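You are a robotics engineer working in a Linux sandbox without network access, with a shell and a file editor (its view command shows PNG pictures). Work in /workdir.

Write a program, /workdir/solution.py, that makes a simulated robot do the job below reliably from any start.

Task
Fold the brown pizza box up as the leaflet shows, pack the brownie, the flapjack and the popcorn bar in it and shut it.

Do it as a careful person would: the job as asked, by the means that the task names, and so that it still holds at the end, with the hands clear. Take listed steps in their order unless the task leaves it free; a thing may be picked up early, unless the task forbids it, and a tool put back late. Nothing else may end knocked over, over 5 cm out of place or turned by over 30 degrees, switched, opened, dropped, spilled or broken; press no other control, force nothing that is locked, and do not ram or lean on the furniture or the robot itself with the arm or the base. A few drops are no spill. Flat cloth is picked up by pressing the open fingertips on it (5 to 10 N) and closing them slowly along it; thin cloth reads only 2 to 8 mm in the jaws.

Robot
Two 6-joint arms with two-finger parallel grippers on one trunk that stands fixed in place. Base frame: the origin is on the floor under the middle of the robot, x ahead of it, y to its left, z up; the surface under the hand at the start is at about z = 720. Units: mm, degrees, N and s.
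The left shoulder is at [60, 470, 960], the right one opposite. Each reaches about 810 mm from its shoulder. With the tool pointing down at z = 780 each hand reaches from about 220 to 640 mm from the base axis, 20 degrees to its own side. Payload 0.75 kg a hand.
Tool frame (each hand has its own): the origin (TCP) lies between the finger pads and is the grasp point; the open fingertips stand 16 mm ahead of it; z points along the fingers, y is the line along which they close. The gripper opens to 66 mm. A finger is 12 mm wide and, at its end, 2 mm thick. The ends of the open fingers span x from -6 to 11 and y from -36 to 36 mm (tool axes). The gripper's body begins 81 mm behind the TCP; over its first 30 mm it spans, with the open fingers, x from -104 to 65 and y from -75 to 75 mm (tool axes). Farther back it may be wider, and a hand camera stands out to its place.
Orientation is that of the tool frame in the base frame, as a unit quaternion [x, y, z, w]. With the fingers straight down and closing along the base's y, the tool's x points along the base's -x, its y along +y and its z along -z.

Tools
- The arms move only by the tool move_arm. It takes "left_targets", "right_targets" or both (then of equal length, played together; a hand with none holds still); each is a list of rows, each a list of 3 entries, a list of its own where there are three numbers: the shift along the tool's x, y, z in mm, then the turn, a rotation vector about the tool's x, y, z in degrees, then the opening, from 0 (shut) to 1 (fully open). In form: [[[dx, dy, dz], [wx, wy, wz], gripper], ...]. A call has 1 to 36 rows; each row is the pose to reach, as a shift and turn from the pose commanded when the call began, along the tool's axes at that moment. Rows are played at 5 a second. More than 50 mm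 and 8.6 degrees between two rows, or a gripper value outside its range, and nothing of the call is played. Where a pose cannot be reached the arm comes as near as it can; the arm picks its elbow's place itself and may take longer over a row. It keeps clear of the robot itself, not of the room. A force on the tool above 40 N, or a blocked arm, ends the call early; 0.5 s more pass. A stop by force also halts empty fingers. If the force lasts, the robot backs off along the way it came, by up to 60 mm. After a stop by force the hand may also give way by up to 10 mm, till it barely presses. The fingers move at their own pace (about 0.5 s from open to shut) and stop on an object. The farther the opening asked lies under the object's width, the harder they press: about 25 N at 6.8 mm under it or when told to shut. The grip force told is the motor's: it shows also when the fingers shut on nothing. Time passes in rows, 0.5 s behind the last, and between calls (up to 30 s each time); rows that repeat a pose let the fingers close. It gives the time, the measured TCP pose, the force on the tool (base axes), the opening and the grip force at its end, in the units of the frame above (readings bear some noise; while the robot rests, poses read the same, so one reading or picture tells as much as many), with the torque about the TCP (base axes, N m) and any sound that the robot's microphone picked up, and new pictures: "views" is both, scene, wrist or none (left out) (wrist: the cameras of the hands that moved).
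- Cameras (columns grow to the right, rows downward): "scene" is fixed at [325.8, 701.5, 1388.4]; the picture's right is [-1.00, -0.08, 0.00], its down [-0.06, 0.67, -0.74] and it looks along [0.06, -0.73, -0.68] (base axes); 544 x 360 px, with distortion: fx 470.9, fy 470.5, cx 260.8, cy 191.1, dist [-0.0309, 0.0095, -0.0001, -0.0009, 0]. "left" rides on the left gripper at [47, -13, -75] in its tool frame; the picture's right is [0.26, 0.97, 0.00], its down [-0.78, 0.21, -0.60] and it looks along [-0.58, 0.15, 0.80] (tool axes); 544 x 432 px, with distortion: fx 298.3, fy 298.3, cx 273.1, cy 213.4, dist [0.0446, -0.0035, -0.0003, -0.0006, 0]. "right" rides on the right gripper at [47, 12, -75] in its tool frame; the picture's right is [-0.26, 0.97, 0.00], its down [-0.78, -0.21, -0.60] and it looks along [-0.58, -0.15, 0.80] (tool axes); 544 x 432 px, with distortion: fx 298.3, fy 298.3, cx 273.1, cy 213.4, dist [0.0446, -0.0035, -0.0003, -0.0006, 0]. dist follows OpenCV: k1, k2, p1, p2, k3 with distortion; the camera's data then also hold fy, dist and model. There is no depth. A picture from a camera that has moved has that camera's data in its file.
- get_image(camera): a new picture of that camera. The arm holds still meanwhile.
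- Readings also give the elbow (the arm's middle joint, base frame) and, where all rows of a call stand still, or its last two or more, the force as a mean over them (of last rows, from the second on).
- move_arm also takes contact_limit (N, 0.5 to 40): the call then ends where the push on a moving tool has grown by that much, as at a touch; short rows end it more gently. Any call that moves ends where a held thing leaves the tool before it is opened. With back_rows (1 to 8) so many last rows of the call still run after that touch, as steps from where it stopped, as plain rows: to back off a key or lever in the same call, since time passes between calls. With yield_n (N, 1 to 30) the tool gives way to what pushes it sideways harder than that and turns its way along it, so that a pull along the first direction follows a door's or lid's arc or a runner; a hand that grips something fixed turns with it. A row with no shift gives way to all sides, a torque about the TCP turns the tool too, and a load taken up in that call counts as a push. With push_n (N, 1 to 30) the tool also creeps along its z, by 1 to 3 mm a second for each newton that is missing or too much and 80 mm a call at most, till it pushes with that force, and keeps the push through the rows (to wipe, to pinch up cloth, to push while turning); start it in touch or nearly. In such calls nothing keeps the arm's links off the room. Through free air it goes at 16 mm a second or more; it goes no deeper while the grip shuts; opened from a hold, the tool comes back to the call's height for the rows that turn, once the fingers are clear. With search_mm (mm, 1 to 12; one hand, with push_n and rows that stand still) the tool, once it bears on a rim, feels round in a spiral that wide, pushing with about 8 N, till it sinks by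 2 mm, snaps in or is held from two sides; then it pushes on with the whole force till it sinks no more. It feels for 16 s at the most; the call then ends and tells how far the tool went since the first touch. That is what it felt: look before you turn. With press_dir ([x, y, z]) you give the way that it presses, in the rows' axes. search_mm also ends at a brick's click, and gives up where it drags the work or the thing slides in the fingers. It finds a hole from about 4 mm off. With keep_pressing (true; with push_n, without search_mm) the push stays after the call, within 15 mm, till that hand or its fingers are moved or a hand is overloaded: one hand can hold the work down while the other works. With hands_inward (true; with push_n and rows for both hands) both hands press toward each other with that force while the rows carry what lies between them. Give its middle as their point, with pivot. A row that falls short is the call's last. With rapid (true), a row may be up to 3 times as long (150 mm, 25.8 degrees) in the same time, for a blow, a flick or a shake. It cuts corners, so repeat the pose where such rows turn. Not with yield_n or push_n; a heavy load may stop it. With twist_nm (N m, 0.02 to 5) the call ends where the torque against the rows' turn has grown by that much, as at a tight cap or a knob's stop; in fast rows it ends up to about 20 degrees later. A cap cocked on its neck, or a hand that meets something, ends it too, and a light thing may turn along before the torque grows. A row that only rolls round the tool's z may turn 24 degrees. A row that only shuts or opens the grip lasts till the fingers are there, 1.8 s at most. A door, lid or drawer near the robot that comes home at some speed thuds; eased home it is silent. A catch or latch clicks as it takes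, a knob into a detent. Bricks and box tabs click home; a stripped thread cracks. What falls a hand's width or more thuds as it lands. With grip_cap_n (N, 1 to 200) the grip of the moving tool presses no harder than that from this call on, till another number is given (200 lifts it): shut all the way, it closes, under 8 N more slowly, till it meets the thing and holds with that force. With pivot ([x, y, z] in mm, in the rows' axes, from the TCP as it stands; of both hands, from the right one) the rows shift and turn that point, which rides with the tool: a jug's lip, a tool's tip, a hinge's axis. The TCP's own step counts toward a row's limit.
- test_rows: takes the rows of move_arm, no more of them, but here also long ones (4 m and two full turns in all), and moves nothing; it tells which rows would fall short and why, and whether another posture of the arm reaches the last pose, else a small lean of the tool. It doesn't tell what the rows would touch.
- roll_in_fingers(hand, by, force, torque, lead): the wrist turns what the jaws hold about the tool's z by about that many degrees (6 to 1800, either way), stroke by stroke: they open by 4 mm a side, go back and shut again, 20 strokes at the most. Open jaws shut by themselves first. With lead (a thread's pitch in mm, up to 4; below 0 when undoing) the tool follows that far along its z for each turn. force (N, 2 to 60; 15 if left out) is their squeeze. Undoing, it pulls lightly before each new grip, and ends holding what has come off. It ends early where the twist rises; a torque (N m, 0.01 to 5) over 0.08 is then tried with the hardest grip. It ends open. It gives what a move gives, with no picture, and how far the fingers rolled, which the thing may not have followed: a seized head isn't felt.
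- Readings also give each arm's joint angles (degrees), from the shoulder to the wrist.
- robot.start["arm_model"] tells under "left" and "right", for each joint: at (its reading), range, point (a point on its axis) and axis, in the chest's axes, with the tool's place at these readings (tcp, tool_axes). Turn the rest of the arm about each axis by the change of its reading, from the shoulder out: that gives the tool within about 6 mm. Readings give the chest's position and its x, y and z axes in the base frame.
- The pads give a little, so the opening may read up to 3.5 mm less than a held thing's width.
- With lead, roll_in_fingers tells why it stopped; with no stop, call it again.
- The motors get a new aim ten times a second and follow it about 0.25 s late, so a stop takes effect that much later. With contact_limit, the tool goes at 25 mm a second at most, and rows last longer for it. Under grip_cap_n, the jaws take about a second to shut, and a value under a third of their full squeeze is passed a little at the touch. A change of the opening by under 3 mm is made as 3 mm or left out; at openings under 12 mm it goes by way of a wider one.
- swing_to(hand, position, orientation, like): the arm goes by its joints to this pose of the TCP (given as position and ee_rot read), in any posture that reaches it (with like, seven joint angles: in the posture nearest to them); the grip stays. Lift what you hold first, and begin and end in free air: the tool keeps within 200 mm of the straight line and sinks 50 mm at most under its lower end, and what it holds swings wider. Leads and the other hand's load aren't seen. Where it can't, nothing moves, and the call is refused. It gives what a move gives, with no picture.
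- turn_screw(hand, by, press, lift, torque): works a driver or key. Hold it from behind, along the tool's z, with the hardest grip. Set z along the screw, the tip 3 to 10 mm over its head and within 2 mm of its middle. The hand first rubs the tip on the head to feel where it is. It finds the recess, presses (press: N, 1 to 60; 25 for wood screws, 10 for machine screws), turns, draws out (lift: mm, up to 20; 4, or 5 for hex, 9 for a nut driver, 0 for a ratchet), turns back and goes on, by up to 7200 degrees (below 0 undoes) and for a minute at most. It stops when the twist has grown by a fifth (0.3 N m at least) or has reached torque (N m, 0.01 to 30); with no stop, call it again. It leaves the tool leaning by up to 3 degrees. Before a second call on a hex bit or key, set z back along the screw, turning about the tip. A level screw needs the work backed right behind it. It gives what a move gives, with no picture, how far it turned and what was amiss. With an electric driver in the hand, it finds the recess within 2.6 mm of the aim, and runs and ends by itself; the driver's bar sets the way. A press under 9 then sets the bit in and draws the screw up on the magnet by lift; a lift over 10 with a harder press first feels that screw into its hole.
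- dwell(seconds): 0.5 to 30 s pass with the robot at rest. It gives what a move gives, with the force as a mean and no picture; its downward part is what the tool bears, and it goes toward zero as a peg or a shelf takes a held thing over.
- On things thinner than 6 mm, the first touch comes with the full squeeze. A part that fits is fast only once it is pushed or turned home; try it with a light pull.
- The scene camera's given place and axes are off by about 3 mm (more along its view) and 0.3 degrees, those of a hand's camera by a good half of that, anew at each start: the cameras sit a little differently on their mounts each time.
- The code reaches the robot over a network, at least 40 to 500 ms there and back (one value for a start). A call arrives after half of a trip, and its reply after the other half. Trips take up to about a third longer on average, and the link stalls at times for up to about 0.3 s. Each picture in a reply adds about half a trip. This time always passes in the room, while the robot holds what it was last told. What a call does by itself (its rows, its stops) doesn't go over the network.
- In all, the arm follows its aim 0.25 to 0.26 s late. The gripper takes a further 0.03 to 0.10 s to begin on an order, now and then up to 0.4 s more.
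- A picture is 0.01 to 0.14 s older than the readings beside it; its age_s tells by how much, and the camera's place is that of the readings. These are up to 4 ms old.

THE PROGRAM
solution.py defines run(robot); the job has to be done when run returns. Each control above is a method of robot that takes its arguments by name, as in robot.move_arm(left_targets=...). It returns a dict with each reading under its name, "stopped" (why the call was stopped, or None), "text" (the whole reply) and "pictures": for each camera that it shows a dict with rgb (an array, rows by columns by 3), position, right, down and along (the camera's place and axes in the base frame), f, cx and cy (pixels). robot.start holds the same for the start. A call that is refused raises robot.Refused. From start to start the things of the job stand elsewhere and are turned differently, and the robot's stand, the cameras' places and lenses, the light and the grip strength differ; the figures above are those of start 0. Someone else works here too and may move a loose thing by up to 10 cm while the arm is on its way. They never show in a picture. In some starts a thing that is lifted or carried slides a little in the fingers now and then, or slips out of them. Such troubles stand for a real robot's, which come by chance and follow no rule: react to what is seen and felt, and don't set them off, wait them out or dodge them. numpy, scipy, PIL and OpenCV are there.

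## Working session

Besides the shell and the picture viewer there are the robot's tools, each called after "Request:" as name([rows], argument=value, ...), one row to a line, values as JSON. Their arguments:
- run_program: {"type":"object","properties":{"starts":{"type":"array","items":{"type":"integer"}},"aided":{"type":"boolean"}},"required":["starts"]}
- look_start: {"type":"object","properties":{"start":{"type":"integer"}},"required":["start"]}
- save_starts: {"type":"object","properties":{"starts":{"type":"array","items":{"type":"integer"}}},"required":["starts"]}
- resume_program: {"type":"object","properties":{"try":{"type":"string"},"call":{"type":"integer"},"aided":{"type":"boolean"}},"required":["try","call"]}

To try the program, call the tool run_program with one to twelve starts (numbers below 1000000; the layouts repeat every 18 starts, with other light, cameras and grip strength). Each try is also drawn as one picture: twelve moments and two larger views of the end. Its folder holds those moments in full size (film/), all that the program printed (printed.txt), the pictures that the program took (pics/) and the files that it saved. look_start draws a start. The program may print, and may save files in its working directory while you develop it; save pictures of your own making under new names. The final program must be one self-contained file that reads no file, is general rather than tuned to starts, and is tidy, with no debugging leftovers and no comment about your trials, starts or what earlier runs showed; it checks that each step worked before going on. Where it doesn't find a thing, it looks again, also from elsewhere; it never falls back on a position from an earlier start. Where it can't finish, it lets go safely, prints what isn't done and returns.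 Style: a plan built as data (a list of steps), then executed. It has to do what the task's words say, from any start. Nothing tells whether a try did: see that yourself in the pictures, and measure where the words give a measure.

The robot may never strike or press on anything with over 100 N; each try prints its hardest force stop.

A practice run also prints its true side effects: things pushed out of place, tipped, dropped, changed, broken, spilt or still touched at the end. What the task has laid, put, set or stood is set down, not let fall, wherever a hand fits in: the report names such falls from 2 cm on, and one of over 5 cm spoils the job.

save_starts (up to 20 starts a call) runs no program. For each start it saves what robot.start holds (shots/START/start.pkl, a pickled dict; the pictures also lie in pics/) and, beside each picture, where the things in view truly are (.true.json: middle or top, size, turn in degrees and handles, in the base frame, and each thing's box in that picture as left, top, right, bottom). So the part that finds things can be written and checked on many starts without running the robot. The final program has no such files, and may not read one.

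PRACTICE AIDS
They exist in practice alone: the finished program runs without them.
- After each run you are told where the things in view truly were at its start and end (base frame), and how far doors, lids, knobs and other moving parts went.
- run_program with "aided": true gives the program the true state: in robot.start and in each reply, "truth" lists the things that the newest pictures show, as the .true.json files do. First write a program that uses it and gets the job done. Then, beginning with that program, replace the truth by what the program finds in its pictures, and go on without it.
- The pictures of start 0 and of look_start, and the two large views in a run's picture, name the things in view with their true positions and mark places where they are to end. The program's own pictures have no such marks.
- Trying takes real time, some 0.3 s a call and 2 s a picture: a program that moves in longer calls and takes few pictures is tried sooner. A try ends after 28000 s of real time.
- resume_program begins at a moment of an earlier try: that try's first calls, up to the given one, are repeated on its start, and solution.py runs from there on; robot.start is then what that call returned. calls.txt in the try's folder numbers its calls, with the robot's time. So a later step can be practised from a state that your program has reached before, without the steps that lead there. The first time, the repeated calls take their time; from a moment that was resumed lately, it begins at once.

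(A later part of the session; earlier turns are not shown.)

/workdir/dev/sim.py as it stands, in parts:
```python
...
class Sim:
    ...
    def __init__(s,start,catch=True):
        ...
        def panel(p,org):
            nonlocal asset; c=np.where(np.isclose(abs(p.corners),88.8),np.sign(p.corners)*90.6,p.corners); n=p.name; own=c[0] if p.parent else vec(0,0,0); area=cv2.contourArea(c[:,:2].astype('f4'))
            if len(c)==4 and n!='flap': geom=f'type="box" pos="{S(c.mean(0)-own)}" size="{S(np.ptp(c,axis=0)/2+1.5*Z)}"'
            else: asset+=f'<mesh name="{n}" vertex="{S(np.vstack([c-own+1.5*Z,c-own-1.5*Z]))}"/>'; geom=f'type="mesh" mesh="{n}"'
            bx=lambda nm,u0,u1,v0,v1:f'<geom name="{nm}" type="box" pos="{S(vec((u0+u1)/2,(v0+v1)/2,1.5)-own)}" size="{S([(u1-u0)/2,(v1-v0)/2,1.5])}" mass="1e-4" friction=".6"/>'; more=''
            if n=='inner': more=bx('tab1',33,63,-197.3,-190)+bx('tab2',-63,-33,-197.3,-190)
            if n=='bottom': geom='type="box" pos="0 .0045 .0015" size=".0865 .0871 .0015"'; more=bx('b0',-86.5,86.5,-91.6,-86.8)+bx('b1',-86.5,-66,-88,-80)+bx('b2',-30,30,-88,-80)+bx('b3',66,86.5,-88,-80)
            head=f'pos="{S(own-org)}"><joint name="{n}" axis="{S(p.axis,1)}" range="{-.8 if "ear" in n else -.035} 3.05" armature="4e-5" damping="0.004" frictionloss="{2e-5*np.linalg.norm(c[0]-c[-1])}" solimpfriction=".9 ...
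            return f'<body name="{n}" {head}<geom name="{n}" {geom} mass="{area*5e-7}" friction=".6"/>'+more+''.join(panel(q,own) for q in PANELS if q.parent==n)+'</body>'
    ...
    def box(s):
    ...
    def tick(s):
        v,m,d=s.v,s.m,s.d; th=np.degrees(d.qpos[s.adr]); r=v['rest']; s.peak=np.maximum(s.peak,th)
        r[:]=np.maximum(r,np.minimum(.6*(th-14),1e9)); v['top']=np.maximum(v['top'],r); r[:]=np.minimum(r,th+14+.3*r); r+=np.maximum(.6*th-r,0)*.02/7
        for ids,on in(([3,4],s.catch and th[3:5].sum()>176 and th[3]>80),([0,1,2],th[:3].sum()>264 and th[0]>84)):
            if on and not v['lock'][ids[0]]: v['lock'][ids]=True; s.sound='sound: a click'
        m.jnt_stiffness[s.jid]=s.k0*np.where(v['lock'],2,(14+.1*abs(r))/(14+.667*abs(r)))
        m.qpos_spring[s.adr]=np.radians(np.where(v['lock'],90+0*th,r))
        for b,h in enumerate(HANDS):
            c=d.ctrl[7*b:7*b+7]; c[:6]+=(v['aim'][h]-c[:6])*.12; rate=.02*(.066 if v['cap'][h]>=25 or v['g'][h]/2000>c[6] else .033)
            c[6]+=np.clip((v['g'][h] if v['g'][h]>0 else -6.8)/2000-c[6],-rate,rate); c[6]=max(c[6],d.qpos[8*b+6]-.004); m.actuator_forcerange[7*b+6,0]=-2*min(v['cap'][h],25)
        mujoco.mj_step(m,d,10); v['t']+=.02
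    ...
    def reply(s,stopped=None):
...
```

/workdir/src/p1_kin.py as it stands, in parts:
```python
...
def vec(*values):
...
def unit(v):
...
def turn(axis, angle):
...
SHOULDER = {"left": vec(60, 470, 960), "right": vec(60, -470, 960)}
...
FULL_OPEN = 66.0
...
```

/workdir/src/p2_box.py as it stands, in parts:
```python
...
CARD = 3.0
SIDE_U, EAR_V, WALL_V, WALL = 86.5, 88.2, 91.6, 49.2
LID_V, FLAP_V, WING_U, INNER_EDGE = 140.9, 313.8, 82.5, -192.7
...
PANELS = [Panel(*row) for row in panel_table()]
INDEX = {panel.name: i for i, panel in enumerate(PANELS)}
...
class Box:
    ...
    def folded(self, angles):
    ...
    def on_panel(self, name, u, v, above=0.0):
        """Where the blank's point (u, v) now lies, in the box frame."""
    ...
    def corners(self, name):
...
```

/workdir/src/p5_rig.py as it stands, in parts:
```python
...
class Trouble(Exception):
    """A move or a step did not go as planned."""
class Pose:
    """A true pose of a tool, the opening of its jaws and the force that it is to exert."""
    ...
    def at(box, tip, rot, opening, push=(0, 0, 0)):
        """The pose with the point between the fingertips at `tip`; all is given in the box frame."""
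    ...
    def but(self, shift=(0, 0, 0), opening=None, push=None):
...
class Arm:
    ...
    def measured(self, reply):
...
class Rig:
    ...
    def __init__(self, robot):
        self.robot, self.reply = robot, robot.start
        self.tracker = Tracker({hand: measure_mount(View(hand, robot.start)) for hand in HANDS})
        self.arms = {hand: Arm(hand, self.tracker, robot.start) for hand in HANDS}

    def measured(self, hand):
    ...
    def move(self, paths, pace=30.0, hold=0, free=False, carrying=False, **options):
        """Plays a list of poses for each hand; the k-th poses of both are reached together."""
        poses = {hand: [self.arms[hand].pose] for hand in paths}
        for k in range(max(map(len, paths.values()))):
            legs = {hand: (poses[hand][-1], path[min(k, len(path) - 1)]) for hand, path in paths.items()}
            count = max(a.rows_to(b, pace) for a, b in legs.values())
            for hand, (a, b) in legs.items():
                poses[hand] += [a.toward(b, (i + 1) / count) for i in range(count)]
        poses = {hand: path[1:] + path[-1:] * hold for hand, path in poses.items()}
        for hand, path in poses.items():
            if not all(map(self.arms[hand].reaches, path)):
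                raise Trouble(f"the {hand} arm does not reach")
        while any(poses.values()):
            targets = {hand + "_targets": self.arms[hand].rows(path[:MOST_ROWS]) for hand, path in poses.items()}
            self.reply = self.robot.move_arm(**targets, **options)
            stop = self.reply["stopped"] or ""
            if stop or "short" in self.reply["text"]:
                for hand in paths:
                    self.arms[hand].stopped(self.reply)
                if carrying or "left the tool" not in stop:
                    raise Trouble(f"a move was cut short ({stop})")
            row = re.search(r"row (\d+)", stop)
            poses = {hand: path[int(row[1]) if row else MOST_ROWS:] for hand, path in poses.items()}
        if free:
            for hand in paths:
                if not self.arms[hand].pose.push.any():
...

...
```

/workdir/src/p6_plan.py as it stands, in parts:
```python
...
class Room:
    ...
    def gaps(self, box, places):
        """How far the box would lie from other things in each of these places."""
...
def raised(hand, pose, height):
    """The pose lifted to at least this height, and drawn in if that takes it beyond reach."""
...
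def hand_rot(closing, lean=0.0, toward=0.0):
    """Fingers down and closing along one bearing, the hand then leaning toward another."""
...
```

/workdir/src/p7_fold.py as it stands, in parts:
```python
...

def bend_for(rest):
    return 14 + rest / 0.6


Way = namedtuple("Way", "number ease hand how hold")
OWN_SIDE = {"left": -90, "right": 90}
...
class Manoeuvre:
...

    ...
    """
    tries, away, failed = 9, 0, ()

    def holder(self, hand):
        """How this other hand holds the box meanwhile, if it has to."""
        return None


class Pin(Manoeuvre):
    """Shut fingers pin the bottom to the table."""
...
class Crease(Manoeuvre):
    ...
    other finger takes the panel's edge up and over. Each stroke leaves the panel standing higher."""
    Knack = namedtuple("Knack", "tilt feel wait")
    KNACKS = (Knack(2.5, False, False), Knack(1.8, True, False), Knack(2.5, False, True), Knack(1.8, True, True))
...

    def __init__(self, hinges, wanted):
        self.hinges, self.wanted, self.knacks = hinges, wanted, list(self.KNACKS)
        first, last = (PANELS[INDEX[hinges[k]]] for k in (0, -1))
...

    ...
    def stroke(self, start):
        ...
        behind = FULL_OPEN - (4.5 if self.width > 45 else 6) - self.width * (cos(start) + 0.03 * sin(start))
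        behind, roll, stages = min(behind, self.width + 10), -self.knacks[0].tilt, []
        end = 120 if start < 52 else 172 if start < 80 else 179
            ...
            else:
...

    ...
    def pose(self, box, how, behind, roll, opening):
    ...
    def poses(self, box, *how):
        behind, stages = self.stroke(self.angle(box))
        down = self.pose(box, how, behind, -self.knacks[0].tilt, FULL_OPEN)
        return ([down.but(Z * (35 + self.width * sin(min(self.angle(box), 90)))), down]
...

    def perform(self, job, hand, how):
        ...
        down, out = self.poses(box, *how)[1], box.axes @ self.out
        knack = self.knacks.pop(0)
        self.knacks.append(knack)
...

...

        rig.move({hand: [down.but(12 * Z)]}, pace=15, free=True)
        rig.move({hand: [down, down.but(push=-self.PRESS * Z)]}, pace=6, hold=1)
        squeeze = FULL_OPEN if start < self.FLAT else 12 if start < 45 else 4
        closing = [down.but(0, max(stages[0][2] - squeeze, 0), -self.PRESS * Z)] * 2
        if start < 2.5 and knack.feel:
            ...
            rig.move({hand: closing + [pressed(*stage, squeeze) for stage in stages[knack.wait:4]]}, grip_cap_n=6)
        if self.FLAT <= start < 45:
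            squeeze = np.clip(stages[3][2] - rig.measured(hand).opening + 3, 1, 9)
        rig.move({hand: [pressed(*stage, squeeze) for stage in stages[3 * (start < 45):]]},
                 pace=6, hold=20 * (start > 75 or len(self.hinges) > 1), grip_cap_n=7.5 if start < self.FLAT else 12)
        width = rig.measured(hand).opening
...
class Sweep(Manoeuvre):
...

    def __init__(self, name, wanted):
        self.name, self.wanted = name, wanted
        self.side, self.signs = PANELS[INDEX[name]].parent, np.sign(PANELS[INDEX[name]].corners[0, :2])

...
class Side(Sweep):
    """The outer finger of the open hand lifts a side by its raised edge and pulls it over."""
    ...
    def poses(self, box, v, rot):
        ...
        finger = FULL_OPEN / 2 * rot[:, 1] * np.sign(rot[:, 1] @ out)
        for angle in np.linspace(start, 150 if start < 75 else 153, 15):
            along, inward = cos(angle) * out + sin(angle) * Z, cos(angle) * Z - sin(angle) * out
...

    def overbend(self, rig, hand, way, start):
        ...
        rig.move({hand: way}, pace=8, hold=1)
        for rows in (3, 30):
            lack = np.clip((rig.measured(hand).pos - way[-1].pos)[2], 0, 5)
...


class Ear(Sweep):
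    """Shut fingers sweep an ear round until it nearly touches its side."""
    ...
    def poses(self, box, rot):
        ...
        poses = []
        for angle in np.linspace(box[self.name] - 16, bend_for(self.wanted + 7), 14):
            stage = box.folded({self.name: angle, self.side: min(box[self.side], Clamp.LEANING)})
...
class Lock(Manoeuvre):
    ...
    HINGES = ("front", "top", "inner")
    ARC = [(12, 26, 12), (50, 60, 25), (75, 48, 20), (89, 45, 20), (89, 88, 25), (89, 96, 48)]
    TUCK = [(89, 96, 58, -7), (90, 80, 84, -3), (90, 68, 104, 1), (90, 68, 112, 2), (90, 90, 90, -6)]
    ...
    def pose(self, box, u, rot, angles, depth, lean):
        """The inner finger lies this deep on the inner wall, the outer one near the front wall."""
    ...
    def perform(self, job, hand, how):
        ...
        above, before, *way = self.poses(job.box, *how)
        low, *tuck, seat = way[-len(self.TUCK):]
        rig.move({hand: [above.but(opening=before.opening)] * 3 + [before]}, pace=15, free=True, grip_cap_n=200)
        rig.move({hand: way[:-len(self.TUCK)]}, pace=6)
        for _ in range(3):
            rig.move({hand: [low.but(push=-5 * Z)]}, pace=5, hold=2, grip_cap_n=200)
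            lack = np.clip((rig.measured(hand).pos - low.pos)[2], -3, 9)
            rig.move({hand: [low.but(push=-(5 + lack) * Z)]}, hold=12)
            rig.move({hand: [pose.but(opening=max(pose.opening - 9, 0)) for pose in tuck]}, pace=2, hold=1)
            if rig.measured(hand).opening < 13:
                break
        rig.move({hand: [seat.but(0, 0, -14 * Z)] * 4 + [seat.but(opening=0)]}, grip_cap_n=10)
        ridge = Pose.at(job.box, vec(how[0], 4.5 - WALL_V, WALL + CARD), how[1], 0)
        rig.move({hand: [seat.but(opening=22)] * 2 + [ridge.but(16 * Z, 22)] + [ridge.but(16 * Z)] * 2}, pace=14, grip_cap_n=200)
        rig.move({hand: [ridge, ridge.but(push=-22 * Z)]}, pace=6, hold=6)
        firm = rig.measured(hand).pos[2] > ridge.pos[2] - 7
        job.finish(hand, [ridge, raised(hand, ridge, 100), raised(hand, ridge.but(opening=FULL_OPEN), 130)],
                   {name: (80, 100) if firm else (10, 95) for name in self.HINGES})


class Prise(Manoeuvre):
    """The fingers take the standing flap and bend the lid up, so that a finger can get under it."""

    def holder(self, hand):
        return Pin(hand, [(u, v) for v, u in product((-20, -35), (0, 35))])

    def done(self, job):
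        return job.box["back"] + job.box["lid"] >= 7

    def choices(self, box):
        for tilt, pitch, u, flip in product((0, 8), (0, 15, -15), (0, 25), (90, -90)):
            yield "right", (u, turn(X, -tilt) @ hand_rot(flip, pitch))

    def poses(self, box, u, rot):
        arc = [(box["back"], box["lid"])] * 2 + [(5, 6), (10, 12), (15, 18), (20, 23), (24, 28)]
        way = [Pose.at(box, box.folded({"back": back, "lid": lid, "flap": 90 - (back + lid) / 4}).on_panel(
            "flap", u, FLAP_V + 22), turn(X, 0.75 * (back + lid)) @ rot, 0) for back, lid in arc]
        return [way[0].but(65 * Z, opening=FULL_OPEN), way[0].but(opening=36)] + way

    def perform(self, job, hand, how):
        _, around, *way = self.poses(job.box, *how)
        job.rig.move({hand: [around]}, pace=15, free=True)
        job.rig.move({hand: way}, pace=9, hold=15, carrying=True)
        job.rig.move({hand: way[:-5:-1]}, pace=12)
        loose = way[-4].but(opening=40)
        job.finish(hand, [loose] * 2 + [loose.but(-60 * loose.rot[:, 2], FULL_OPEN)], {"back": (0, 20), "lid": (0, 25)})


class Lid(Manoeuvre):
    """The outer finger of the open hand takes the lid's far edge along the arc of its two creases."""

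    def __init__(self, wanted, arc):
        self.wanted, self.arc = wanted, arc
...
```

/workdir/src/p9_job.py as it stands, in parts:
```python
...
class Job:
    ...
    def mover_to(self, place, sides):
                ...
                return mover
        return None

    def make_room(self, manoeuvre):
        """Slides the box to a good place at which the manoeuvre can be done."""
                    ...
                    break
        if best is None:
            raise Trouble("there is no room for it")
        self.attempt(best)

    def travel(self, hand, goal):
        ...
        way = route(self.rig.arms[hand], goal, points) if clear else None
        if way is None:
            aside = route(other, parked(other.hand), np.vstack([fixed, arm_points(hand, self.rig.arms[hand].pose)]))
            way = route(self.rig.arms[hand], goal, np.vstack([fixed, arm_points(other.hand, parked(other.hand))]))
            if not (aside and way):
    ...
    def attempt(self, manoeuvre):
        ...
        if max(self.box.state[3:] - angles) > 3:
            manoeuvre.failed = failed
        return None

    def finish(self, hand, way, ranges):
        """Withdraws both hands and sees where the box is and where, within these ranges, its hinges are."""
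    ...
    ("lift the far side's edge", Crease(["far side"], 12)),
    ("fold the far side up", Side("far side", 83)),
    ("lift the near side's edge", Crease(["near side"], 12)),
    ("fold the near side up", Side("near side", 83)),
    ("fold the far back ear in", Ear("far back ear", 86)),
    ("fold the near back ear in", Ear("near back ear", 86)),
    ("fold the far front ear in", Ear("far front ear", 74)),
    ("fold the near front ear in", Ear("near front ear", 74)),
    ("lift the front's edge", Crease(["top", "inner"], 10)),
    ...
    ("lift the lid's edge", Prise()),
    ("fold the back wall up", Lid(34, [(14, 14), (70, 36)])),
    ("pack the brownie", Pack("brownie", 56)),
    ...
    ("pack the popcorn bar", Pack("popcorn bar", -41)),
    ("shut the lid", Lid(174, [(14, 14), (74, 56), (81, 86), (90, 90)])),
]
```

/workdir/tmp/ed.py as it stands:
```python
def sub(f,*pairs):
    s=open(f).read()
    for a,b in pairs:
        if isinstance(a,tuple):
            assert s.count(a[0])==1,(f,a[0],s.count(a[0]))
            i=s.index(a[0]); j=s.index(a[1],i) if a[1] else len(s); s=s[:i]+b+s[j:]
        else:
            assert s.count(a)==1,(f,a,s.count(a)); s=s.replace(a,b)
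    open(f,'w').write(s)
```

```bash
cd /workdir && cat dev/lock.py
```

```text
import sys; ARG=sys.argv[1:]
exec(open('/workdir/dev/sim.py').read()); exec(open('/workdir/dev/oracle.py').read()); np.set_printoptions(precision=0)
exec(os.environ.get('X',''))
def put(s,place,ang,mu):
    a=s.m.joint('box').qposadr[0]; y=np.radians(place[2]); s.d.qpos[a:a+7]=[place[0]/1e3,place[1]/1e3,.72,np.cos(y/2),0,0,np.sin(y/2)]
    for n,x in ang.items(): i=INDEX[n]-1; s.v['rest'][i]=x; s.d.qpos[s.adr[i]]=np.radians(x)
    for p in PANELS: s.m.geom(p.name).friction[0]=mu
    s.wait(.3); s.start=s.reply()
def cons(s):
    b=s.box(); f=np.zeros(6); o={}
    for i,c in enumerate(s.d.contact):
        n=[s.m.geom(x).name for x in c.geom]
        if any(x in('front','top','inner','tab1') or x[:4]=='left' for x in n):
            mujoco.mj_contactForce(s.m,s.d,i,f); k='/'.join(n).replace('left finger','f').replace('front ear','E'); F=f[:3]@c.frame.reshape(3,3)@b.axes
            if f[0]>.05: o[k]=b.to_box(c.pos*1000)[1:],F[1:]+(o[k][1] if k in o else 0)
    return [f'{k}@{p[0]:.0f},{p[1]:.0f}:F{F[0]:.1f},{F[1]:.1f}' for k,(p,F) in o.items()]
def one(a):
    S_,E,mu,seed=a; s=Sim(9+18*seed); g=s.rng; s.last_y=-520
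    f=[(0,16,0),(0,12,0),(0,14,2),(2,10,4)][seed%4]
    put(s,BEST_PLACE+g.normal(size=3)*(5,10,2)+(-15,-40,0),{'far side':S_+g.normal()*1.5,'near side':S_+g.normal()*1.5,'far back ear':92,'near back ear':92,'far front ear':E+g.normal()*3,'near front ear':E+g.normal()*3,**dict(zip(Lock.HINGES,f))},mu)
    job=Job(s); job.sim=s; oracle_survey(job); out=''; ims=[]
    def each(i,T):
        b=s.box()
        if 'left' in T and cons(s) and i%2==0:
            print(len(ims),i,*[f'{b[n]:.0f}' for n in('front','top','inner')],'|',*[f'{b[n]:.0f}' for n in('far side','far front ear','near side','near front ear')],f'g{s.d.qpos[6]*2000:.0f}',b.state[:3],*cons(s))
            if 'EYE' in os.environ: ims.append(s.draw(*eval(os.environ['EYE'])))
            else: ims.append(0)
    if len(J)==1: s.each=each
    m=Lock()
    for k in range(int(os.environ.get('TRIES',1))):
        try: job.attempt(m)
        except Trouble as e:
            out+='!'+str(e)[-7:-1]
            try: job.let_go(); job.look()
            except Trouble: pass
        if m.done(job): out+='Y'; break
        out+='n'
    if len(J)==1 and 'EYE' in os.environ: mont(eval('ims['+os.environ.get('SEL','-12:')+']'),'/workdir/tmp/a.png',4,1,list(map(str,range(20))))
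    return out+f'({s.peak[1]:.0f}>{s.box()["top"]:.0f},{max(s.peak[INDEX[n]-1] for n in("far front ear","near front ear")):.0f})'
J=list(product(*eval(ARG[0]))); import multiprocessing as mp; one.__module__='__main__'; n=len(eval(ARG[0])[-1])
R=mp.Pool(2).map(one,J,1) if len(J)>1 else [one(J[0])]
for i in range(0,len(J),n): print(J[i][:3],*R[i:i+n])
```

```bash
cd /workdir && export OMP_NUM_THREADS=1 && python3 - <<'E'
exec(open('tmp/ed.py').read())
sub('src/p7_fold.py',
(('    Knack = namedtuple','    def __init__(self, hinges'),'    tries, TILT, ROLL, PRESS, FLAT = 22, 2.5, 35.0, 20.0, 8.0\n\n'),
('self.hinges, self.wanted, self.knacks = hinges, wanted, list(self.KNACKS)','self.hinges, self.wanted = hinges, wanted'),
('self.width + 10), -self.knacks[0].tilt, []','self.width + 10), -self.TILT, []'),
('behind, -self.knacks[0].tilt, FULL_OPEN)','behind, -self.TILT, FULL_OPEN)'),
(('        knack = self.knacks.pop(0)','        rig.move({hand: [down.but(12 * Z)]}'),'''        toward = unit((SHOULDER[hand] - down.pos)[:2]) @ out[:2]
        wedging, slack = max(toward, 0) / self.ROLL, max(-toward, 0) * (start < 45)

        def pressed(angle, roll, opening, squeeze):
            """An arm presses harder of itself while it stretches, and less while it draws in."""
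            inward = np.interp(angle, (25, 60, 140, 170), (0, 4, 5, 0)) if start >= self.FLAT else 6 - 2 * slack
            return self.pose(box, how, behind, roll, opening).but(
                0, max(opening - squeeze, 0), (11 * wedging * roll - 10 * slack - self.PRESS) * Z - inward * out)

'''),
(('        closing = [down.but(0, max(stages[0][2]','        if self.FLAT <= start < 45:'),'''        closing = [down.but(0, max(stages[0][2] - squeeze, 0), -(self.PRESS + 3 * slack) * Z)] * 2
        if start < 45:
            rig.move({hand: closing + [pressed(*stage, squeeze) for stage in stages[:4]]}, grip_cap_n=6)
'''),
('grip_cap_n=7.5 if start','grip_cap_n=8.5 if start'),
('for rows in (3, 30):','for rows in (3, 8, 30):'),
('''    def __init__(self, name, wanted):
        self.name, self.wanted = name, wanted
        self.side''','''    def __init__(self, name, wanted, bend):
        self.name, self.wanted, self.bend = name, wanted, bend
        self.side'''),
('np.linspace(start, 150 if start < 75 else 153, 15)','np.linspace(start, self.bend + 3 * (start > 70), 15)'),
('np.linspace(box[self.name] - 16, bend_for(self.wanted + 7), 14)','np.linspace(box[self.name] - 16, self.bend, 14)'),
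('''def bend_for(rest):
    return 14 + rest / 0.6


''',''),
(('    ARC = [(12, 26, 12)','    def holder(self, hand):\n        return Pin(hand, [(u, 45)'),'''    ARC = [(10, 32, 12), (45, 68, 14), (62, 70, 12), (76, 70, 12), (83, 84, 12), (87, 96, 22), (89, 96, 48)]
    TUCK = [(89, 96, 58, -7), (90, 80, 84, -2), (90, 68, 104, 3), (90, 68, 112, 5), (90, 90, 90, -7)]

'''),
(('        low, *tuck, seat = way','class Prise'),'''        low, *tuck, seat = way[-len(self.TUCK):]
        rig.move({hand: [above.but(opening=before.opening)] * 3 + [before]}, pace=15, free=True, grip_cap_n=200)
        clicks, arc = rig.clicks, way[:-len(self.TUCK)]
        for part in (arc[:-8], arc[-8:-6], arc[-6:-4], arc[-4:]):
            rig.move({hand: part}, pace=6)
            if rig.measured(hand).pos[2] > rig.arms[hand].pose.pos[2] + 13:
                break
        else:
            self.tuck(rig, hand, low, tuck)
            self.seat(rig, hand, tuck[-1], seat, job.box.axes[:, 1])
        latched, last = rig.clicks > clicks, rig.arms[hand].pose
        last = last.but(opening=max(last.opening, 22), push=(0, 0, 0))
        if latched:
            ridge = Pose.at(job.box, vec(how[0], 5.5 - WALL_V, WALL + CARD), how[1], 0)
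            rig.move({hand: [last] * 2 + [ridge.but(16 * Z, 22)] + [ridge.but(16 * Z)] * 2}, pace=14)
            rig.move({hand: [ridge, ridge.but(push=-25 * Z)]}, pace=6, hold=4)
            last = ridge
        job.finish(hand, [last] * 2 + [raised(hand, last, 110), raised(hand, last.but(opening=FULL_OPEN), 140)],
                   {name: (89, 90) if latched else (0, 95) for name in self.HINGES})

    @staticmethod
    def tuck(rig, hand, low, way):
        for _ in range(4):
            rig.move({hand: [low.but(push=-5 * Z)]}, pace=5, hold=2)
            lack = np.clip((rig.measured(hand).pos - low.pos)[2], -3, 9)
            rig.move({hand: [low.but(push=-(5 + lack) * Z)]}, hold=10)
            rig.move({hand: [pose.but(opening=max(pose.opening - 12, 0)) for pose in way]}, pace=2, hold=2)
            if rig.measured(hand).opening < 13:
                break

    @staticmethod
    def seat(rig, hand, tight, seated, backward):
        """Shut on the double wall, the hand rolls so that the inner finger works the tabs down till they click."""
        clicks = rig.clicks
        for push in (14, 24, 24, 28, 14, 28, 28, 28):
            rig.move({hand: [tight.but(0, 0, -4 * backward)] * 3 + [seated.but(0, 0, -4 * backward - push * Z)]},
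                     pace=2, hold=push // 3)
            if rig.clicks > clicks:
                break
            rig.move({hand: [seated.but(opening=0), seated.but(opening=14), tight.but(-Z, 14)]}, pace=6)


'''),
(('class Prise','class Lid'),'''class Prise(Manoeuvre):
    """The fingers take a standing wing lightly and bend the lid up, so that a finger can get under it."""
    ARC = [(7, 5), (14, 10), (24, 10), (34, 10), (44, 10)]

    def holder(self, hand):
        return Pin(hand, [(u, v) for v, u in product((-20, -35), (0, 35, -35))])

    def done(self, job):
        return job.box.on_panel("lid", 0, FLAP_V)[2] >= 24

    def choices(self, box):
        for pitch, tilt, wing, flip in product((0, -12), (4, 14, -6), ("near wing", "far wing"), (0, 180)):
            yield "right", (wing, pitch, tilt, flip)

    def poses(self, box, wing, pitch, tilt, flip):
        sign = np.sign(PANELS[INDEX[wing]].corners[0, 0])
        way = [Pose.at(box, box.folded({"back": back, "lid": lid, wing: 99}).on_panel(wing, sign * (WING_U + 24), 265),
                       turn(X, pitch + (back + lid) / 2) @ turn(Y, -sign * tilt) @ hand_rot(flip), 0)
               for back, lid in [(box["back"], box["lid"])] * 2 + self.ARC]
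        return [way[0].but(65 * Z, opening=FULL_OPEN), way[0].but(opening=30)] + way

    def perform(self, job, hand, how):
        _, around, *way = self.poses(job.box, *how)
        job.rig.move({hand: [around]}, pace=15, free=True)
        job.rig.move({hand: way}, pace=9, hold=15, carrying=True, grip_cap_n=8)
        job.rig.move({hand: way[:-5:-1]}, pace=12)
        loose = way[-4].but(opening=30)
        job.finish(hand, [loose] * 2 + [loose.but(-40 * loose.rot[:, 2]), loose.but(-80 * loose.rot[:, 2], FULL_OPEN)],
                   {"back": (0, 30), "lid": (-2, 25)})


'''))
sub('src/p5_rig.py',
('self.robot, self.reply = robot, robot.start','self.robot, self.reply, self.clicks = robot, robot.start, 0'),
('''            stop = self.reply["stopped"] or ""
''','''            self.clicks += self.reply["text"].count("click")
            stop = self.reply["stopped"] or ""
'''))
sub('src/p9_job.py',
('Side("far side", 83)','Side("far side", 85.5, 151)'),('Side("near side", 83)','Side("near side", 85.5, 149)'),
('Ear("far back ear", 86)','Ear("far back ear", 86, 169)'),('Ear("near back ear", 86)','Ear("near back ear", 86, 169)'),
('Ear("far front ear", 74)','Ear("far front ear", 81, 159)'),('Ear("near front ear", 74)','Ear("near front ear", 81, 160)'),
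('Lid(34, [(14, 14), (70, 36)])','Lid(26, [(14, 10), (84, 12)])'),
('Lid(174, [(14, 14), (74, 56), (81, 86), (90, 90)])','Lid(174, [(14, 10), (86, 14), (88, 60), (90, 90)])'))
sub('dev/sim.py',("s.sound='sound: a click'","s.sound='heard: click'"),("th[:3].sum()>264 and th[0]>84","th[:3].sum()>266 and th[1]>78"))
E
python3 dev/room2.py 026_start8 14 6;  python3 dev/room2.py 026_start10 13 8
```

```text
[444.  -3. 182.  90.  80.  99.  11.  -2.  86.  90.  90.  88.  63.  91.  90.  92.  -1.] [array([-2.,  0.,  0.,  3., -2., -2.]), array([-0., -0.,  0., -2.,  2.,  0.])]
right [0] lee -2 q6@1/22 solid 60 card 26 table 95 y 205 hold 0.73
right [0] lee 24 q3@21/22 solid 54 card 26 table 95 y 205 hold 0.72
right [25] lee -2 q6@1/22 solid 60 card 26 table 95 y 204 hold 1.19
right [25] lee 27 q5@1/22 solid 60 card 26 table 95 y 204 hold 1.21
right [0] lee 2 q6@1/22 solid 60 card 16 table 81 y 205 hold 0.71
right [0] lee 8 q5@1/22 solid 60 card 11 table 82 y 205 hold 0.7
here 1.0937701204239156
[379. -50. 182.] True 1.09
[391. -10. 182.] True 1.09
[367. -50. 182.] True 1.09
[403. -50. 176.] True 0.95
[391. -90. 182.] True 0.87
[379. -30. 170.] True 1.07
3.899181365966797
[421. -44. 183.  72.  44.  61.  -0.   0. 103.  84.  90.  93.  92.  82.  87.  91.  91.] [array([-1.,  0.,  0.,  2.,  1., -6.]), array([-0., -0.,  0.,  2., -0.,  2.])]
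right ['near wing', 0, 4, 0] lee 30 q5@1/9 solid 60 card 60 table 108 y 176 hold None
right ['near wing', 0, 4, 180] lee 30 q5@1/9 solid 60 card 60 table 108 y 169 hold None
right ['far wing', 0, 4, 0] lee 21 q2@8/9 solid 60 card 60 table 108 y 184 hold None
right ['far wing', 0, 4, 180] lee 22 q2@8/9 solid 60 card 60 table 108 y 177 hold None
right ['near wing', 0, 14, 0] lee 28 q5@8/9 solid 60 card 57 table 93 y 176 hold None
right ['near wing', 0, 14, 180] lee 28 q5@8/9 solid 60 card 54 table 93 y 169 hold None
right ['far wing', 0, 14, 0] lee 24 q5@1/9 solid 60 card 57 table 93 y 184 hold None
right ['far wing', 0, 14, 180] lee 23 q5@1/9 solid 60 card 54 table 93 y 177 hold None
here None
2.0870304107666016
```

```bash
cd /workdir && export OMP_NUM_THREADS=1 && python3 - <<'E'
exec(open('tmp/ed.py').read())
sub('dev/sim.py',("(14+.1*abs(r))/","(14-.01*abs(r))/"),("{2e-5*np.linalg.norm","{6e-5*np.linalg.norm"))
sub('src/p9_job.py',
('''        if best is None:
            raise Trouble("there is no room for it")
        self.attempt(best)
''','''        if best:
            self.attempt(best)
        return bool(best)

    def astray(self):
        """Whether the box has crept too near the table's edge or other things."""
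        return self.box.origin[0] < self.room.least_x - 10 or self.room.gaps(self.box, [self.box.state[:3]])[0] < 4
'''),
('''        if way is None:
            return self.make_room(manoeuvre)
''','''        if not manoeuvre.stops and (way is None or self.astray()) and self.make_room(manoeuvre):
            return
        if way is None:
            raise Trouble("there is no room for it")
'''),
('''> 10:
            return None
''','''> 10:
            return
'''),
('''            manoeuvre.failed = failed
        return None
''','''            manoeuvre.failed = failed
'''))
sub('src/p7_fold.py',('tries, away, failed = 9, 0, ()','tries, away, failed, stops = 9, 0, (), ()'))
E
rm -f /tmp/st/*; nohup python3 dev/loc.py 'range(18)' > tmp/loc1.txt 2>&1 &
cat src/p3_view.py | sed -n 1,9p; sed -n '33,200p' src/p3_view.py; cat src/p4_track.py src/p4b_things.py tmp/base.py
```

```text
# ----------------------------------------------------------------- pictures

TIP = vec(3.5, 0, 16.7)


def block(xs, ys, zs):
    return np.array([(x, y, z) for x in xs for y in ys for z in zs], float)


        self.joints = {hand: read_joints(reply, hand) for hand in HANDS}
        self.opening = {hand: reply[hand + "_grip_width"] for hand in HANDS}
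        pos, rot = forward(name, self.joints[name]) if name in HANDS else (np.zeros(3), np.eye(3))
        self.mount = (self.eye - pos) @ rot, rot.T @ self.axes
        self.clear = np.ones(self.rgb.shape[:2], np.uint8)
        self.filter()

    def filter(self):
        red, green, blue = np.log(self.rgb.astype(np.float32) + 8).transpose(2, 0, 1)
        light = (red + green + blue) / 3
        slopes = []
        for channel, blur, least in ((light, 1.1, 2e-3), (green - blue, 1.6, 7e-4), (red - green, 1.6, 5e-4)):
            down, across = np.gradient(cv2.GaussianBlur(channel, (0, 0), blur))
            noise = max(1.5 * min(np.median(abs(across)), np.median(abs(down))), least)
            slopes.append((across / noise, down / noise))
        self.slopes = [np.dstack(part).astype(np.float32) for part in zip(*slopes)]
        self.bends = []
        for blur in (1.6, 3.2):
            down, across = np.gradient(cv2.GaussianBlur(light, (0, 0), blur))
            bend = np.dstack([np.gradient(across, axis=1), np.gradient(across, axis=0), np.gradient(down, axis=0)])
            self.bends.append((bend * blur ** 2 / 0.003).astype(np.float32))

    def project(self, points):
        local = (points - self.eye) @ self.axes
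        x, y = np.moveaxis(local[..., :2] / np.maximum(local[..., 2:], 1.0), -1, 0)
        k1, k2, p1, p2 = self.distortion[:4]
        r = np.minimum(x * x + y * y, 2.5)
        gain = 1 + k1 * r + k2 * r * r + np.clip(2 * (p1 * y + p2 * x), -0.01, 0.01)
        return np.stack([x * gain + p2 * r, y * gain + p1 * r], -1) * self.lens.diagonal()[:2] + self.lens[:2, 2]

    def cover(self, shapes):
        """Marks the pixels as unusable that these convex shapes may hide."""
        self.clear[:] = 1
        for shape in shapes:
            depth = (shape - self.eye) @ self.axes[:, 2] - 8
            ahead = depth > 0
            cuts = [a + (b - a) * da / (da - db) for a, da in zip(shape[ahead], depth[ahead])
                    for b, db in zip(shape[~ahead], depth[~ahead])]
            if ahead.any():
                pixels = np.clip(self.project(np.array([*shape[ahead], *cuts])), -2e4, 2e4)
                cv2.fillConvexPoly(self.clear, cv2.convexHull(pixels.astype(np.int32)), 0)
        self.clear = cv2.erode(self.clear, np.ones((11, 11), np.uint8), borderValue=0)

    @staticmethod
    def sample(image, pixels):
        flat = pixels.reshape(-1, 2).astype(np.float32)
        grid = np.resize(flat, (len(flat) // 512 + 1, 512, 2))
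        values = cv2.remap(image, grid, None, cv2.INTER_LINEAR).reshape(-1, *image.shape[2:])
        return values[:len(flat)].reshape(pixels.shape[:-1] + image.shape[2:])

    def strength(self, pixels, dark):
        """How far strokes (..., rim, sample, 2) stand out of the noise; nan where they are covered."""
        along = pixels[..., 0, -1, :] - pixels[..., 0, 0, :]
        ny, nx = np.moveaxis(unit(along) * (1, -1), -1, 0)
        across, down = (self.sample(slope, pixels).mean(-2) for slope in self.slopes)
        step = np.linalg.norm(across * nx[..., None, None] + down * ny[..., None, None], axis=-1)
        fine, coarse = (self.sample(bend, pixels[..., 0, :, :]).mean(-2) for bend in self.bends)
        share = np.clip(np.linalg.norm(along, axis=-1) / 12 - 0.7, 0, 1)[..., None]
        valley = ((fine + share * (coarse - fine)) * np.stack([nx * nx, 2 * nx * ny, ny * ny], -1)).sum(-1)
        usable = self.sample(self.clear, pixels[..., 0, ::4, :]).all(-1)
        return np.where(usable, np.where(dark, np.maximum(valley, 0), np.sqrt(step).mean(-1) ** 2), np.nan)

    def offsets(self, pixels, dark, reach):
        """For each stroke its normal, the way along that to the line in the picture, and a weight."""
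        normal = stroke_normals(pixels)
        ways = np.linspace(-1, 1, 41) * np.maximum(2.5 * reach, 4)[:, None]
        shifted = pixels[:, None] + (ways[..., None] * normal[:, None])[:, :, None, None]
        level = self.strength(shifted, dark[:, None])
        before, here, after = level[:, :-2], level[:, 1:-1], level[:, 2:]
        merit = np.where((here >= before) & (here > after), conviction(here) * here ** 0.25, 0)
        best = (merit * np.exp(-0.5 * (ways[:, 1:-1] / np.maximum(1.3 * reach, 2)[:, None]) ** 2)).argmax(1)
        rows = np.arange(len(best))
        a, b, c = before[rows, best], here[rows, best], after[rows, best]
        way = ways[rows, best + 1] + (ways[:, 1] - ways[:, 0]) * 0.5 * (a - c) / (a - 2 * b + c - 1e-9)
        found = merit[rows, best] > 0
        return normal, np.where(found, way, 0), np.where(found, conviction(b), 0)

    def peaks(self, pixels, dark):
        """From 0 to 1: how surely a line lies right on each stroke."""
        ways = vec(-5, -3.5, 3.5, 5, -1, 0, 1)[:, None] * stroke_normals(pixels)[:, None]
        level = np.nan_to_num(self.strength(pixels[:, None] + ways[:, :, None, None], dark[:, None]))
        return conviction(np.maximum(level[:, 4:].max(1) - 0.5 * level[:, :4].mean(1), 0))


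def stroke_normals(pixels):
    return unit(pixels[:, 0, -1] - pixels[:, 0, 0])[:, ::-1] * (-1, 1)


def conviction(strength):
    return strength ** 3 / (strength ** 3 + 2.5 ** 3)


# ------------------------------------------- tracking the box and the arms

def fingertip_strokes(opening):
    """The outline of both fingertips as the hand's own camera sees it."""
    upper, lower = vec(8.0, opening / 2 + 0.2, 16.9), vec(-1.6, opening / 2 + 0.2, 16.3)
    lines = [(upper, lower - upper)]
    for k in range(3):
        for start, way in ((lower, vec(-0.37, 0.105, -1) * 9), (upper + 2.6 * Y, vec(0.2, 0.44, -1) * 9)):
            lines.append((start + k * way, way))
    points = np.array([start + np.linspace(0.15, 0.85, 9)[:, None] * way for start, way in lines])
    return np.stack([np.vstack([points, points * (1, -1, 1)])] * 2, 1)


def pixel_rates(view, points, normals):
    """Pixels along each normal for each mm that its point moves."""
    return np.stack([((view.project(points + d) - view.project(points)) * normals).sum(1) for d in np.eye(3)], 1)


def measure_mount(view):
    """The hand camera's place in the tool frame, corrected by where the fingertips show."""
    given, view.axes = view.mount
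    points, shift = fingertip_strokes(view.opening[view.name]), np.zeros(3)
    slopes, view.slopes = view.slopes, [slope / 6 for slope in view.slopes]
    for reach in (9, 7, 5, 3, 2, 1.5):
        view.eye = given + shift
        normals, ways, weights = view.offsets(view.project(points), np.zeros(len(points), bool),
                                              np.full(len(points), reach))
        rates, step = -pixel_rates(view, points.mean((1, 2)), normals), np.zeros(3)
        for _ in range(4):
            trust = weights / (1 + ((ways - rates @ step) / (0.5 * reach)) ** 2)
            step = np.linalg.solve((rates.T * trust) @ rates + np.eye(3) / 9, rates.T @ (trust * ways) - shift / 9)
        shift += step
    view.slopes = slopes
    return given + shift, view.axes


def arm_shapes(hand, q, opening):
    """Convex pieces of a whole arm in the base frame, the two fingers first."""
    pos, rot, points, axes = chain(hand, q)
    shapes = [pos + shape @ rot.T for shape in hand_shapes(opening)]
    for a, b in ((points[1], points[2]), (points[2], points[3])):
        along = unit(b - a)
        frame = np.array([along, axes[1], np.cross(along, axes[1])])
        shapes.append(a + block((-35, np.linalg.norm(b - a) + 20), (-45, 45), (-35, 35)) @ frame)
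    return shapes


def joint_error_spread(hand):
    """The readings of the joints are off by some degrees, yet the fingertips by a few mm only."""
    q = inverse(hand, vec(380, 0.3 * SHOULDER[hand][1], 800), np.diag([-1.0, 1, -1]))
    rates = np.radians(jacobian(hand, q)[:3]) / 7.0
    return np.linalg.inv(np.diag(vec(1.2, 1.2, 2, 3, 3, 4) ** -2) + rates.T @ rates)


class Tracker:
    """Estimates the box's state together with the errors of the arms' and cameras' readings."""
    BOX = slice(0, Box.SIZE)
    PART = {name: slice(Box.SIZE + 6 * k, Box.SIZE + 6 * k + 6) for k, name in enumerate((*HANDS, "scene"))}
    PLAY = vec(1.0, 1.0, 1.0, 0.3, 0.3, 0.3)

    def __init__(self, mounts):
        self.mounts = mounts
        self.spread = block_diag(np.eye(Box.SIZE) * 0.01, *map(joint_error_spread, HANDS),
                                 np.diag(vec(3, 3, 4, 0.3, 0.3, 0.3) ** 2))
        self.state = np.zeros(len(self.spread))
        self.play = {hand: np.zeros(6) for hand in HANDS}
        self.screens = []

    @property
    def box(self):
        return Box(self.state[self.BOX])

    def expect(self, box, doubt):
        """Takes the box to be about in this state; a doubt of zero keeps what is known."""
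        self.state[self.BOX] = box.state
        for i in np.flatnonzero(doubt):
            self.spread[i, i] += doubt[i] ** 2

    def true_joints(self, hand, q, state=None):
        return q + np.radians((self.state if state is None else state)[self.PART[hand]])

    def aim(self, view, state=None, play=None):
        """Puts the view's camera in its true place; gives a point and its twist per unit of each error."""
        state = self.state if state is None else state
        per_degree = np.diag([1, 1, 1, *[np.radians(1)] * 3])
        if view.name in HANDS:
            play = self.play[view.name] if play is None else play
            q = self.true_joints(view.name, view.joints[view.name], state)
            pos, rot = forward(view.name, q)
            pos, rot = pos + play[:3], spin(np.radians(play[3:])) @ rot
            view.eye, view.axes = pos + rot @ self.mounts[view.name][0], rot @ self.mounts[view.name][1]
            return pos, np.hstack([np.radians(jacobian(view.name, q)), per_degree])
        error = state[self.PART["scene"]]
        view.eye, view.axes = view.mount[0] + error[:3], spin(np.radians(error[3:])) @ view.mount[1]
        return view.eye, np.hstack([per_degree, np.zeros((6, 6))])

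    def prepare(self, view):
        self.aim(view, play=np.zeros(6))
        shapes = list(self.screens)
        for hand in HANDS:
            pieces = arm_shapes(hand, self.true_joints(hand, view.joints[hand]), view.opening[hand])
            shapes += pieces[:2] if hand == view.name else pieces
        view.cover(shapes)
        return view

    @staticmethod
    def strokes_in(view, box, panels=None):
        """The strokes that the view shows: their numbers, middles and pixels, and which are dark lines."""
        rims, dark = STROKES.seen_from(box, view.eye)
        chosen = np.arange(len(dark)) if panels is None else np.flatnonzero(panels[STROKES.panel])
        points = STROKES.place(box, rims, chosen)
        pixels, middles = view.project(points), points[:, 0].mean(1)
        shown = view.sample(view.clear, pixels[:, 0, ::4]).all(1) & ((middles - view.eye) @ view.axes[:, 2] > 30)
        shown &= np.linalg.norm(pixels[:, 0, -1] - pixels[:, 0, 0], axis=1) > 2.5
        shown[shown] = ~box.hides(view.eye, middles[shown])
        return chosen[shown], middles[shown], pixels[shown], dark[chosen[shown]]

    @staticmethod
    def box_rates(box, chosen, middles, rates):
        """Pixels that each stroke moves for each unit of the box's state."""
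        columns = [rates[:, 0], rates[:, 1], np.cross(middles - box.origin, rates)[:, 2] * np.radians(1)]
        for i, panel in enumerate(PANELS[1:], 1):
            moment = np.cross(middles - box.corners(panel.name)[0], rates) @ box.rots[i] @ panel.axis
            columns.append(moment * np.radians(1) * CARRIES[i, STROKES.panel[chosen]])
        return np.stack(columns, 1)

    def refine(self, views, rounds=9, unknown_place=False):
        """Draws the model onto the pictures' lines, searching ever nearer as the doubt shrinks."""
        known = len(self.state)
        prior = np.r_[self.state, np.zeros(6 * len(views))]
        window = np.diag(np.r_[np.zeros(known), np.tile(self.PLAY ** 2, len(views))])
        window[:known, :known] = self.spread
        firmness = np.linalg.inv(window + np.diag(np.arange(len(prior)) < 3) * 1e4 * unknown_place)
        state = prior.copy()
        for _ in range(rounds):
            box, parts = Box(state[self.BOX]), []
            for k, view in enumerate(views):
                own = np.arange(known + 6 * k, known + 6 * k + 6)
                centre, twists = self.aim(view, state, state[own])
                chosen, middles, pixels, dark = self.strokes_in(view, box)
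                if len(chosen) == 0:
                    continue
                rates = pixel_rates(view, middles, stroke_normals(pixels))
                jac = np.zeros((len(chosen), len(state)))
                jac[:, self.BOX] = self.box_rates(box, chosen, middles, rates)
                jac[:, np.r_[self.PART[view.name], own]] = -np.hstack([rates, np.cross(middles - centre, rates)]) @ twists
                noise = np.hypot(0.7, 0.5 * np.linalg.norm(rates, axis=1))
                reach = np.minimum(np.sqrt(((jac @ window) * jac).sum(1) + noise ** 2), 14)
                parts.append((jac, noise, reach, *view.offsets(pixels, dark, reach)[1:]))
            if not parts:
                return
            jac, noise, reach, ways, weights = map(np.concatenate, zip(*parts))
            step = np.zeros(len(state))
            for narrow in (1.5, 1.0, 0.7, 0.5, 0.4):
                width = np.maximum(narrow * reach, 1.7 * noise)
                trust = 0.4 * weights / noise ** 2 / (1 + ((ways - jac @ step) / width) ** 2) ** 2
                spread = np.linalg.inv(firmness + (jac.T * (trust * 1.7 * noise / width)) @ jac)
                step = spread @ (jac.T @ (trust * 1.7 * noise / width * ways) + firmness @ (prior - state))
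            state += step
            window = 0.4 * window + 0.6 * spread
        self.state, self.spread = state[:known], spread[:known, :known]
        for view, play in zip(views, state[known:].reshape(-1, 6)):
            self.play[view.name] = play
            self.aim(view)

    def support(self, views, box, panels=None):
        """The conviction of each of the box's strokes that the views should show."""
        found = [np.zeros(0)]
        for view in views:
            chosen, _, pixels, dark = self.strokes_in(view, box, panels)
            if len(chosen):
                found.append(view.peaks(pixels, dark))
        return np.concatenate(found)


def blank_candidates(view, count=3):
    """Likely places (x, y, yaw) of the flat blank, from its creases and edges in a plan of the table."""
    scale, half = 2.5, 200
    centre = view.eye + view.axes[:, 2] * (TABLE_Z + CARD - view.eye[2]) / view.axes[2, 2]
    grid = np.dstack([*np.meshgrid(*[np.arange(-half, half) * scale] * 2), np.zeros((2 * half, 2 * half))])
    light = cv2.GaussianBlur(np.log(view.rgb.astype(np.float32).mean(2) + 8), (0, 0), 1.0)
    light[view.clear == 0] = np.nan
    corner = vec(-145, -205)
    patterns = np.zeros((2, 2, 230, 116), np.float32)
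    for points, outward, crease in zip(STROKES.points, STROKES.outward, STROKES.crease):
        slit = abs(abs(points[0, 0]) - SIDE_U) < 3
        if abs(outward).max() > 0.99:
            ends = np.round((points[[0, -1], :2] - corner) / scale).astype(int)
            cv2.line(patterns[int(abs(outward[1]) > 0.5), int(crease or slit)], *ends.tolist(), 1)
    found = []
    for yaw in range(0, 180, 3):
        plan = view.sample(np.pad(light, ((0, 1), (0, 1))), view.project(centre + grid @ turn(Z, yaw).T))
        plan[plan < 1] = np.nan
        scores = [0, 0]
        for axis in (0, 1):
            smooth = cv2.GaussianBlur(plan, (0, 0), sigmaX=(0.8, 2.5)[axis], sigmaY=(2.5, 0.8)[axis])
            slope = np.gradient(smooth, axis=1 - axis)
            lines = (0.5 * np.minimum(abs(slope) / 0.015, 1), np.clip(np.gradient(slope, axis=1 - axis) / 0.01, 0, 1))
            for line, pattern in zip(lines, patterns[axis]):
                line = np.nan_to_num(line - np.nanmean(line)).astype(np.float32)
                pattern = cv2.GaussianBlur(pattern, (0, 0), 1.2) - cv2.GaussianBlur(pattern, (0, 0), 5)
                for flip in (0, 1):
                    scores[flip] += cv2.matchTemplate(np.rot90(line, 2 * flip).copy(), pattern, cv2.TM_CCORR)
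        for flip, score in enumerate(scores):
            _, best, _, at = cv2.minMaxLoc(score)
            place = centre + turn(Z, yaw + 180 * flip)[:, :2] @ ((np.array(at) - half + flip) * scale - corner)
            found.append((best, vec(*place[:2], yaw + 180 * flip)))
    picked = []
    for _, place in sorted(found, key=lambda item: -item[0]):
        if all(np.linalg.norm((place - other) * (1, 1, 3)) > 25 for other in picked):
            picked.append(place)
    return picked[:count]


# ------------------------------------------ the bars, the tray, the leaflet

BAR = vec(118, 38, 24)
BAR_NAMES = ("brownie", "flapjack", "popcorn bar")


class Bar:
    """A bar's frame: the origin in the middle of its foot, the first axis along it."""

    def __init__(self, origin, yaw):
        self.origin, self.yaw, self.axes = origin, yaw, turn(Z, yaw)
        self.corners = self.to_base(block((-0.5, 0.5), (-0.5, 0.5), (0, 1)) * BAR)
        self.top = self.corners[[1, 3, 7, 5]]

    def to_base(self, point):
        return self.origin + np.asarray(point, float) @ self.axes.T


import glob,pickle,sys,time
sys.path.insert(0,'/workdir/tmp')
for f in sorted(glob.glob('/workdir/src/p*.py')): exec(compile(open(f).read(),f,'exec'))
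from mont import mont
np.set_printoptions(precision=2,suppress=True,linewidth=220)
def loadall(p):
    L=[]
    with open(p,'rb') as f:
        while 1:
            try: L.append(pickle.load(f))
            except EOFError: return L
CEN={'front wall':(0,-116.2),'wall top':(0,-144.2),'right side':(111.1,0),'left side':(-111.1,0),'inner wall':(0,-171.5),'back wall':(0,116.3),'lid':(0,227.4),'':(0,0),'left front ear':(-111,-117.6),'right front ear':(111,-117.6),'left back ear':(-111,115.85),'right back ear':(111,115.85)}
def flat_truth(things):
    T={t['name'][16:]:t for t in things if t['name'].startswith('brown p')}
    a=np.array([complex(*CEN[k]) for k in CEN if k in T]); b=np.array([complex(*T[k]['centre'][:2]) for k in CEN if k in T])
    yaw=np.angle(((b-b.mean())*np.conj(a-a.mean())).sum()); t=b.mean()-a.mean()*np.exp(1j*yaw); return vec(t.real,t.imag,np.degrees(yaw)%360)
def overlay(tr,v,box=None,sc=1):
    im=cv2.resize((255*(v.rgb[...,::-1]/255)**.75).astype('uint8'),None,fx=sc,fy=sc,interpolation=cv2.INTER_CUBIC); ch,m,px,dark=tr.strokes_in(v,box or tr.box)
    if len(ch):
        for p,c in zip(px,v.peaks(px,dark)): cv2.line(im,*(((p[0,[2,-3]]+.5)*sc-.5)*16).astype(int).tolist(),(0,int(255*c),int(255*(1-c))),1,cv2.LINE_AA,4)
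    return im
def rundir(n): return sorted(glob.glob(f'/workdir/runs/{n}*'))[-1]
def withpics(d,r):
    for c,p in r['pictures'].items(): p['rgb']=cv2.imread(glob.glob(f"{d}/{c}_{r['n']:03d}_*.jpg")[0])[...,::-1]
    return r
def tracker_at(r):
    t=Tracker(r['track'][2]); t.state=r['track'][0].copy(); t.spread=r['track'][1].astype(float); return t
```

```bash
cd /workdir && sed -n 1,45p src/p1_kin.py; cat tmp/loc1.txt | cut -c1-900
```

```text
"""Folds the pizza box, packs the three bars and shuts the lid.

Lengths are in mm, forces in N; angles are in degrees, joint angles in radians.
"""
import re
from collections import namedtuple
from itertools import islice, product

import cv2
import numpy as np
from scipy.linalg import block_diag
from scipy.spatial import ConvexHull, cKDTree
from scipy.spatial.transform import Rotation

TABLE_Z = 720.0
HANDS = ("left", "right")


# ---------------------------------------------------------------- geometry

def vec(*values):
    return np.array(values, float)


def unit(v):
    return v / np.maximum(np.linalg.norm(v, axis=-1, keepdims=True), 1e-9)


def sin(angle):
    return np.sin(np.radians(angle))


def cos(angle):
    return np.cos(np.radians(angle))


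def bearing(v):
    return np.degrees(np.arctan2(v[1], v[0]))


def spin(rotvec):
    """Rotation matrix of a rotation vector in radians."""
    return cv2.Rodrigues(np.asarray(rotvec, float))[0]
```

```bash
cd /workdir; pgrep -af loc.py | head -3; cat tmp/loc1.txt | sed 's/\[(\[[^]]*\]), (\[[^]]*\]), (\[[^]]*\])\]/P/g' | cut -c1-700
```

```text
0: 1083s (203) FS=19, FS=90, NS=17 FS=87, NS=91, NS=88 FBE=104, FS=89, NS=89 NBE=104 FS=87, FS=89 FFE=96, NS=90 NFE=100 FS=87, NS=88, -, top=4 inner=6, FS=87, front=90 top=89 inner=90 NS=90 NFE=90 NBE=104 FS=90 FFE=90 FBE=104, FW=24, FW=73, FW=102, -, NW=21 FW=99, NW=27, NW=38, NW=68, NW=102, flap=24 NW=100, flap=38, flap=82, flap=110, back=14 lid=4 flap=107, back=33 lid=10, P, P, P, back=91 lid=91
1: 1135s (202) FS=19, FS=92, FS=89, NS=18, NS=91 FS=82, NS=89 FS=90, NS=87 FBE=102, -, NS=90 NBE=103 FS=89, NS=87 FS=92 FFE=93, NS=92 NFE=100 FS=90, NS=90 FS=92, top=7 inner=20 NS=87 NFE=98 FS=88 FFE=90, -, front=90 top=89 inner=90 NS=90 NFE=90 NBE=103 FS=90 FBE=102, FW=24, FW=70, FW=103, FS=92 FW=101, NW=23 FS=90 FW=99, NW=29, NW=66, NW=103, flap=25 NW=100, flap=35, flap=70, flap=103, back=15 lid=3 flap=100, back=31 lid=9, P, P, P, -, back=90 lid=91
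```

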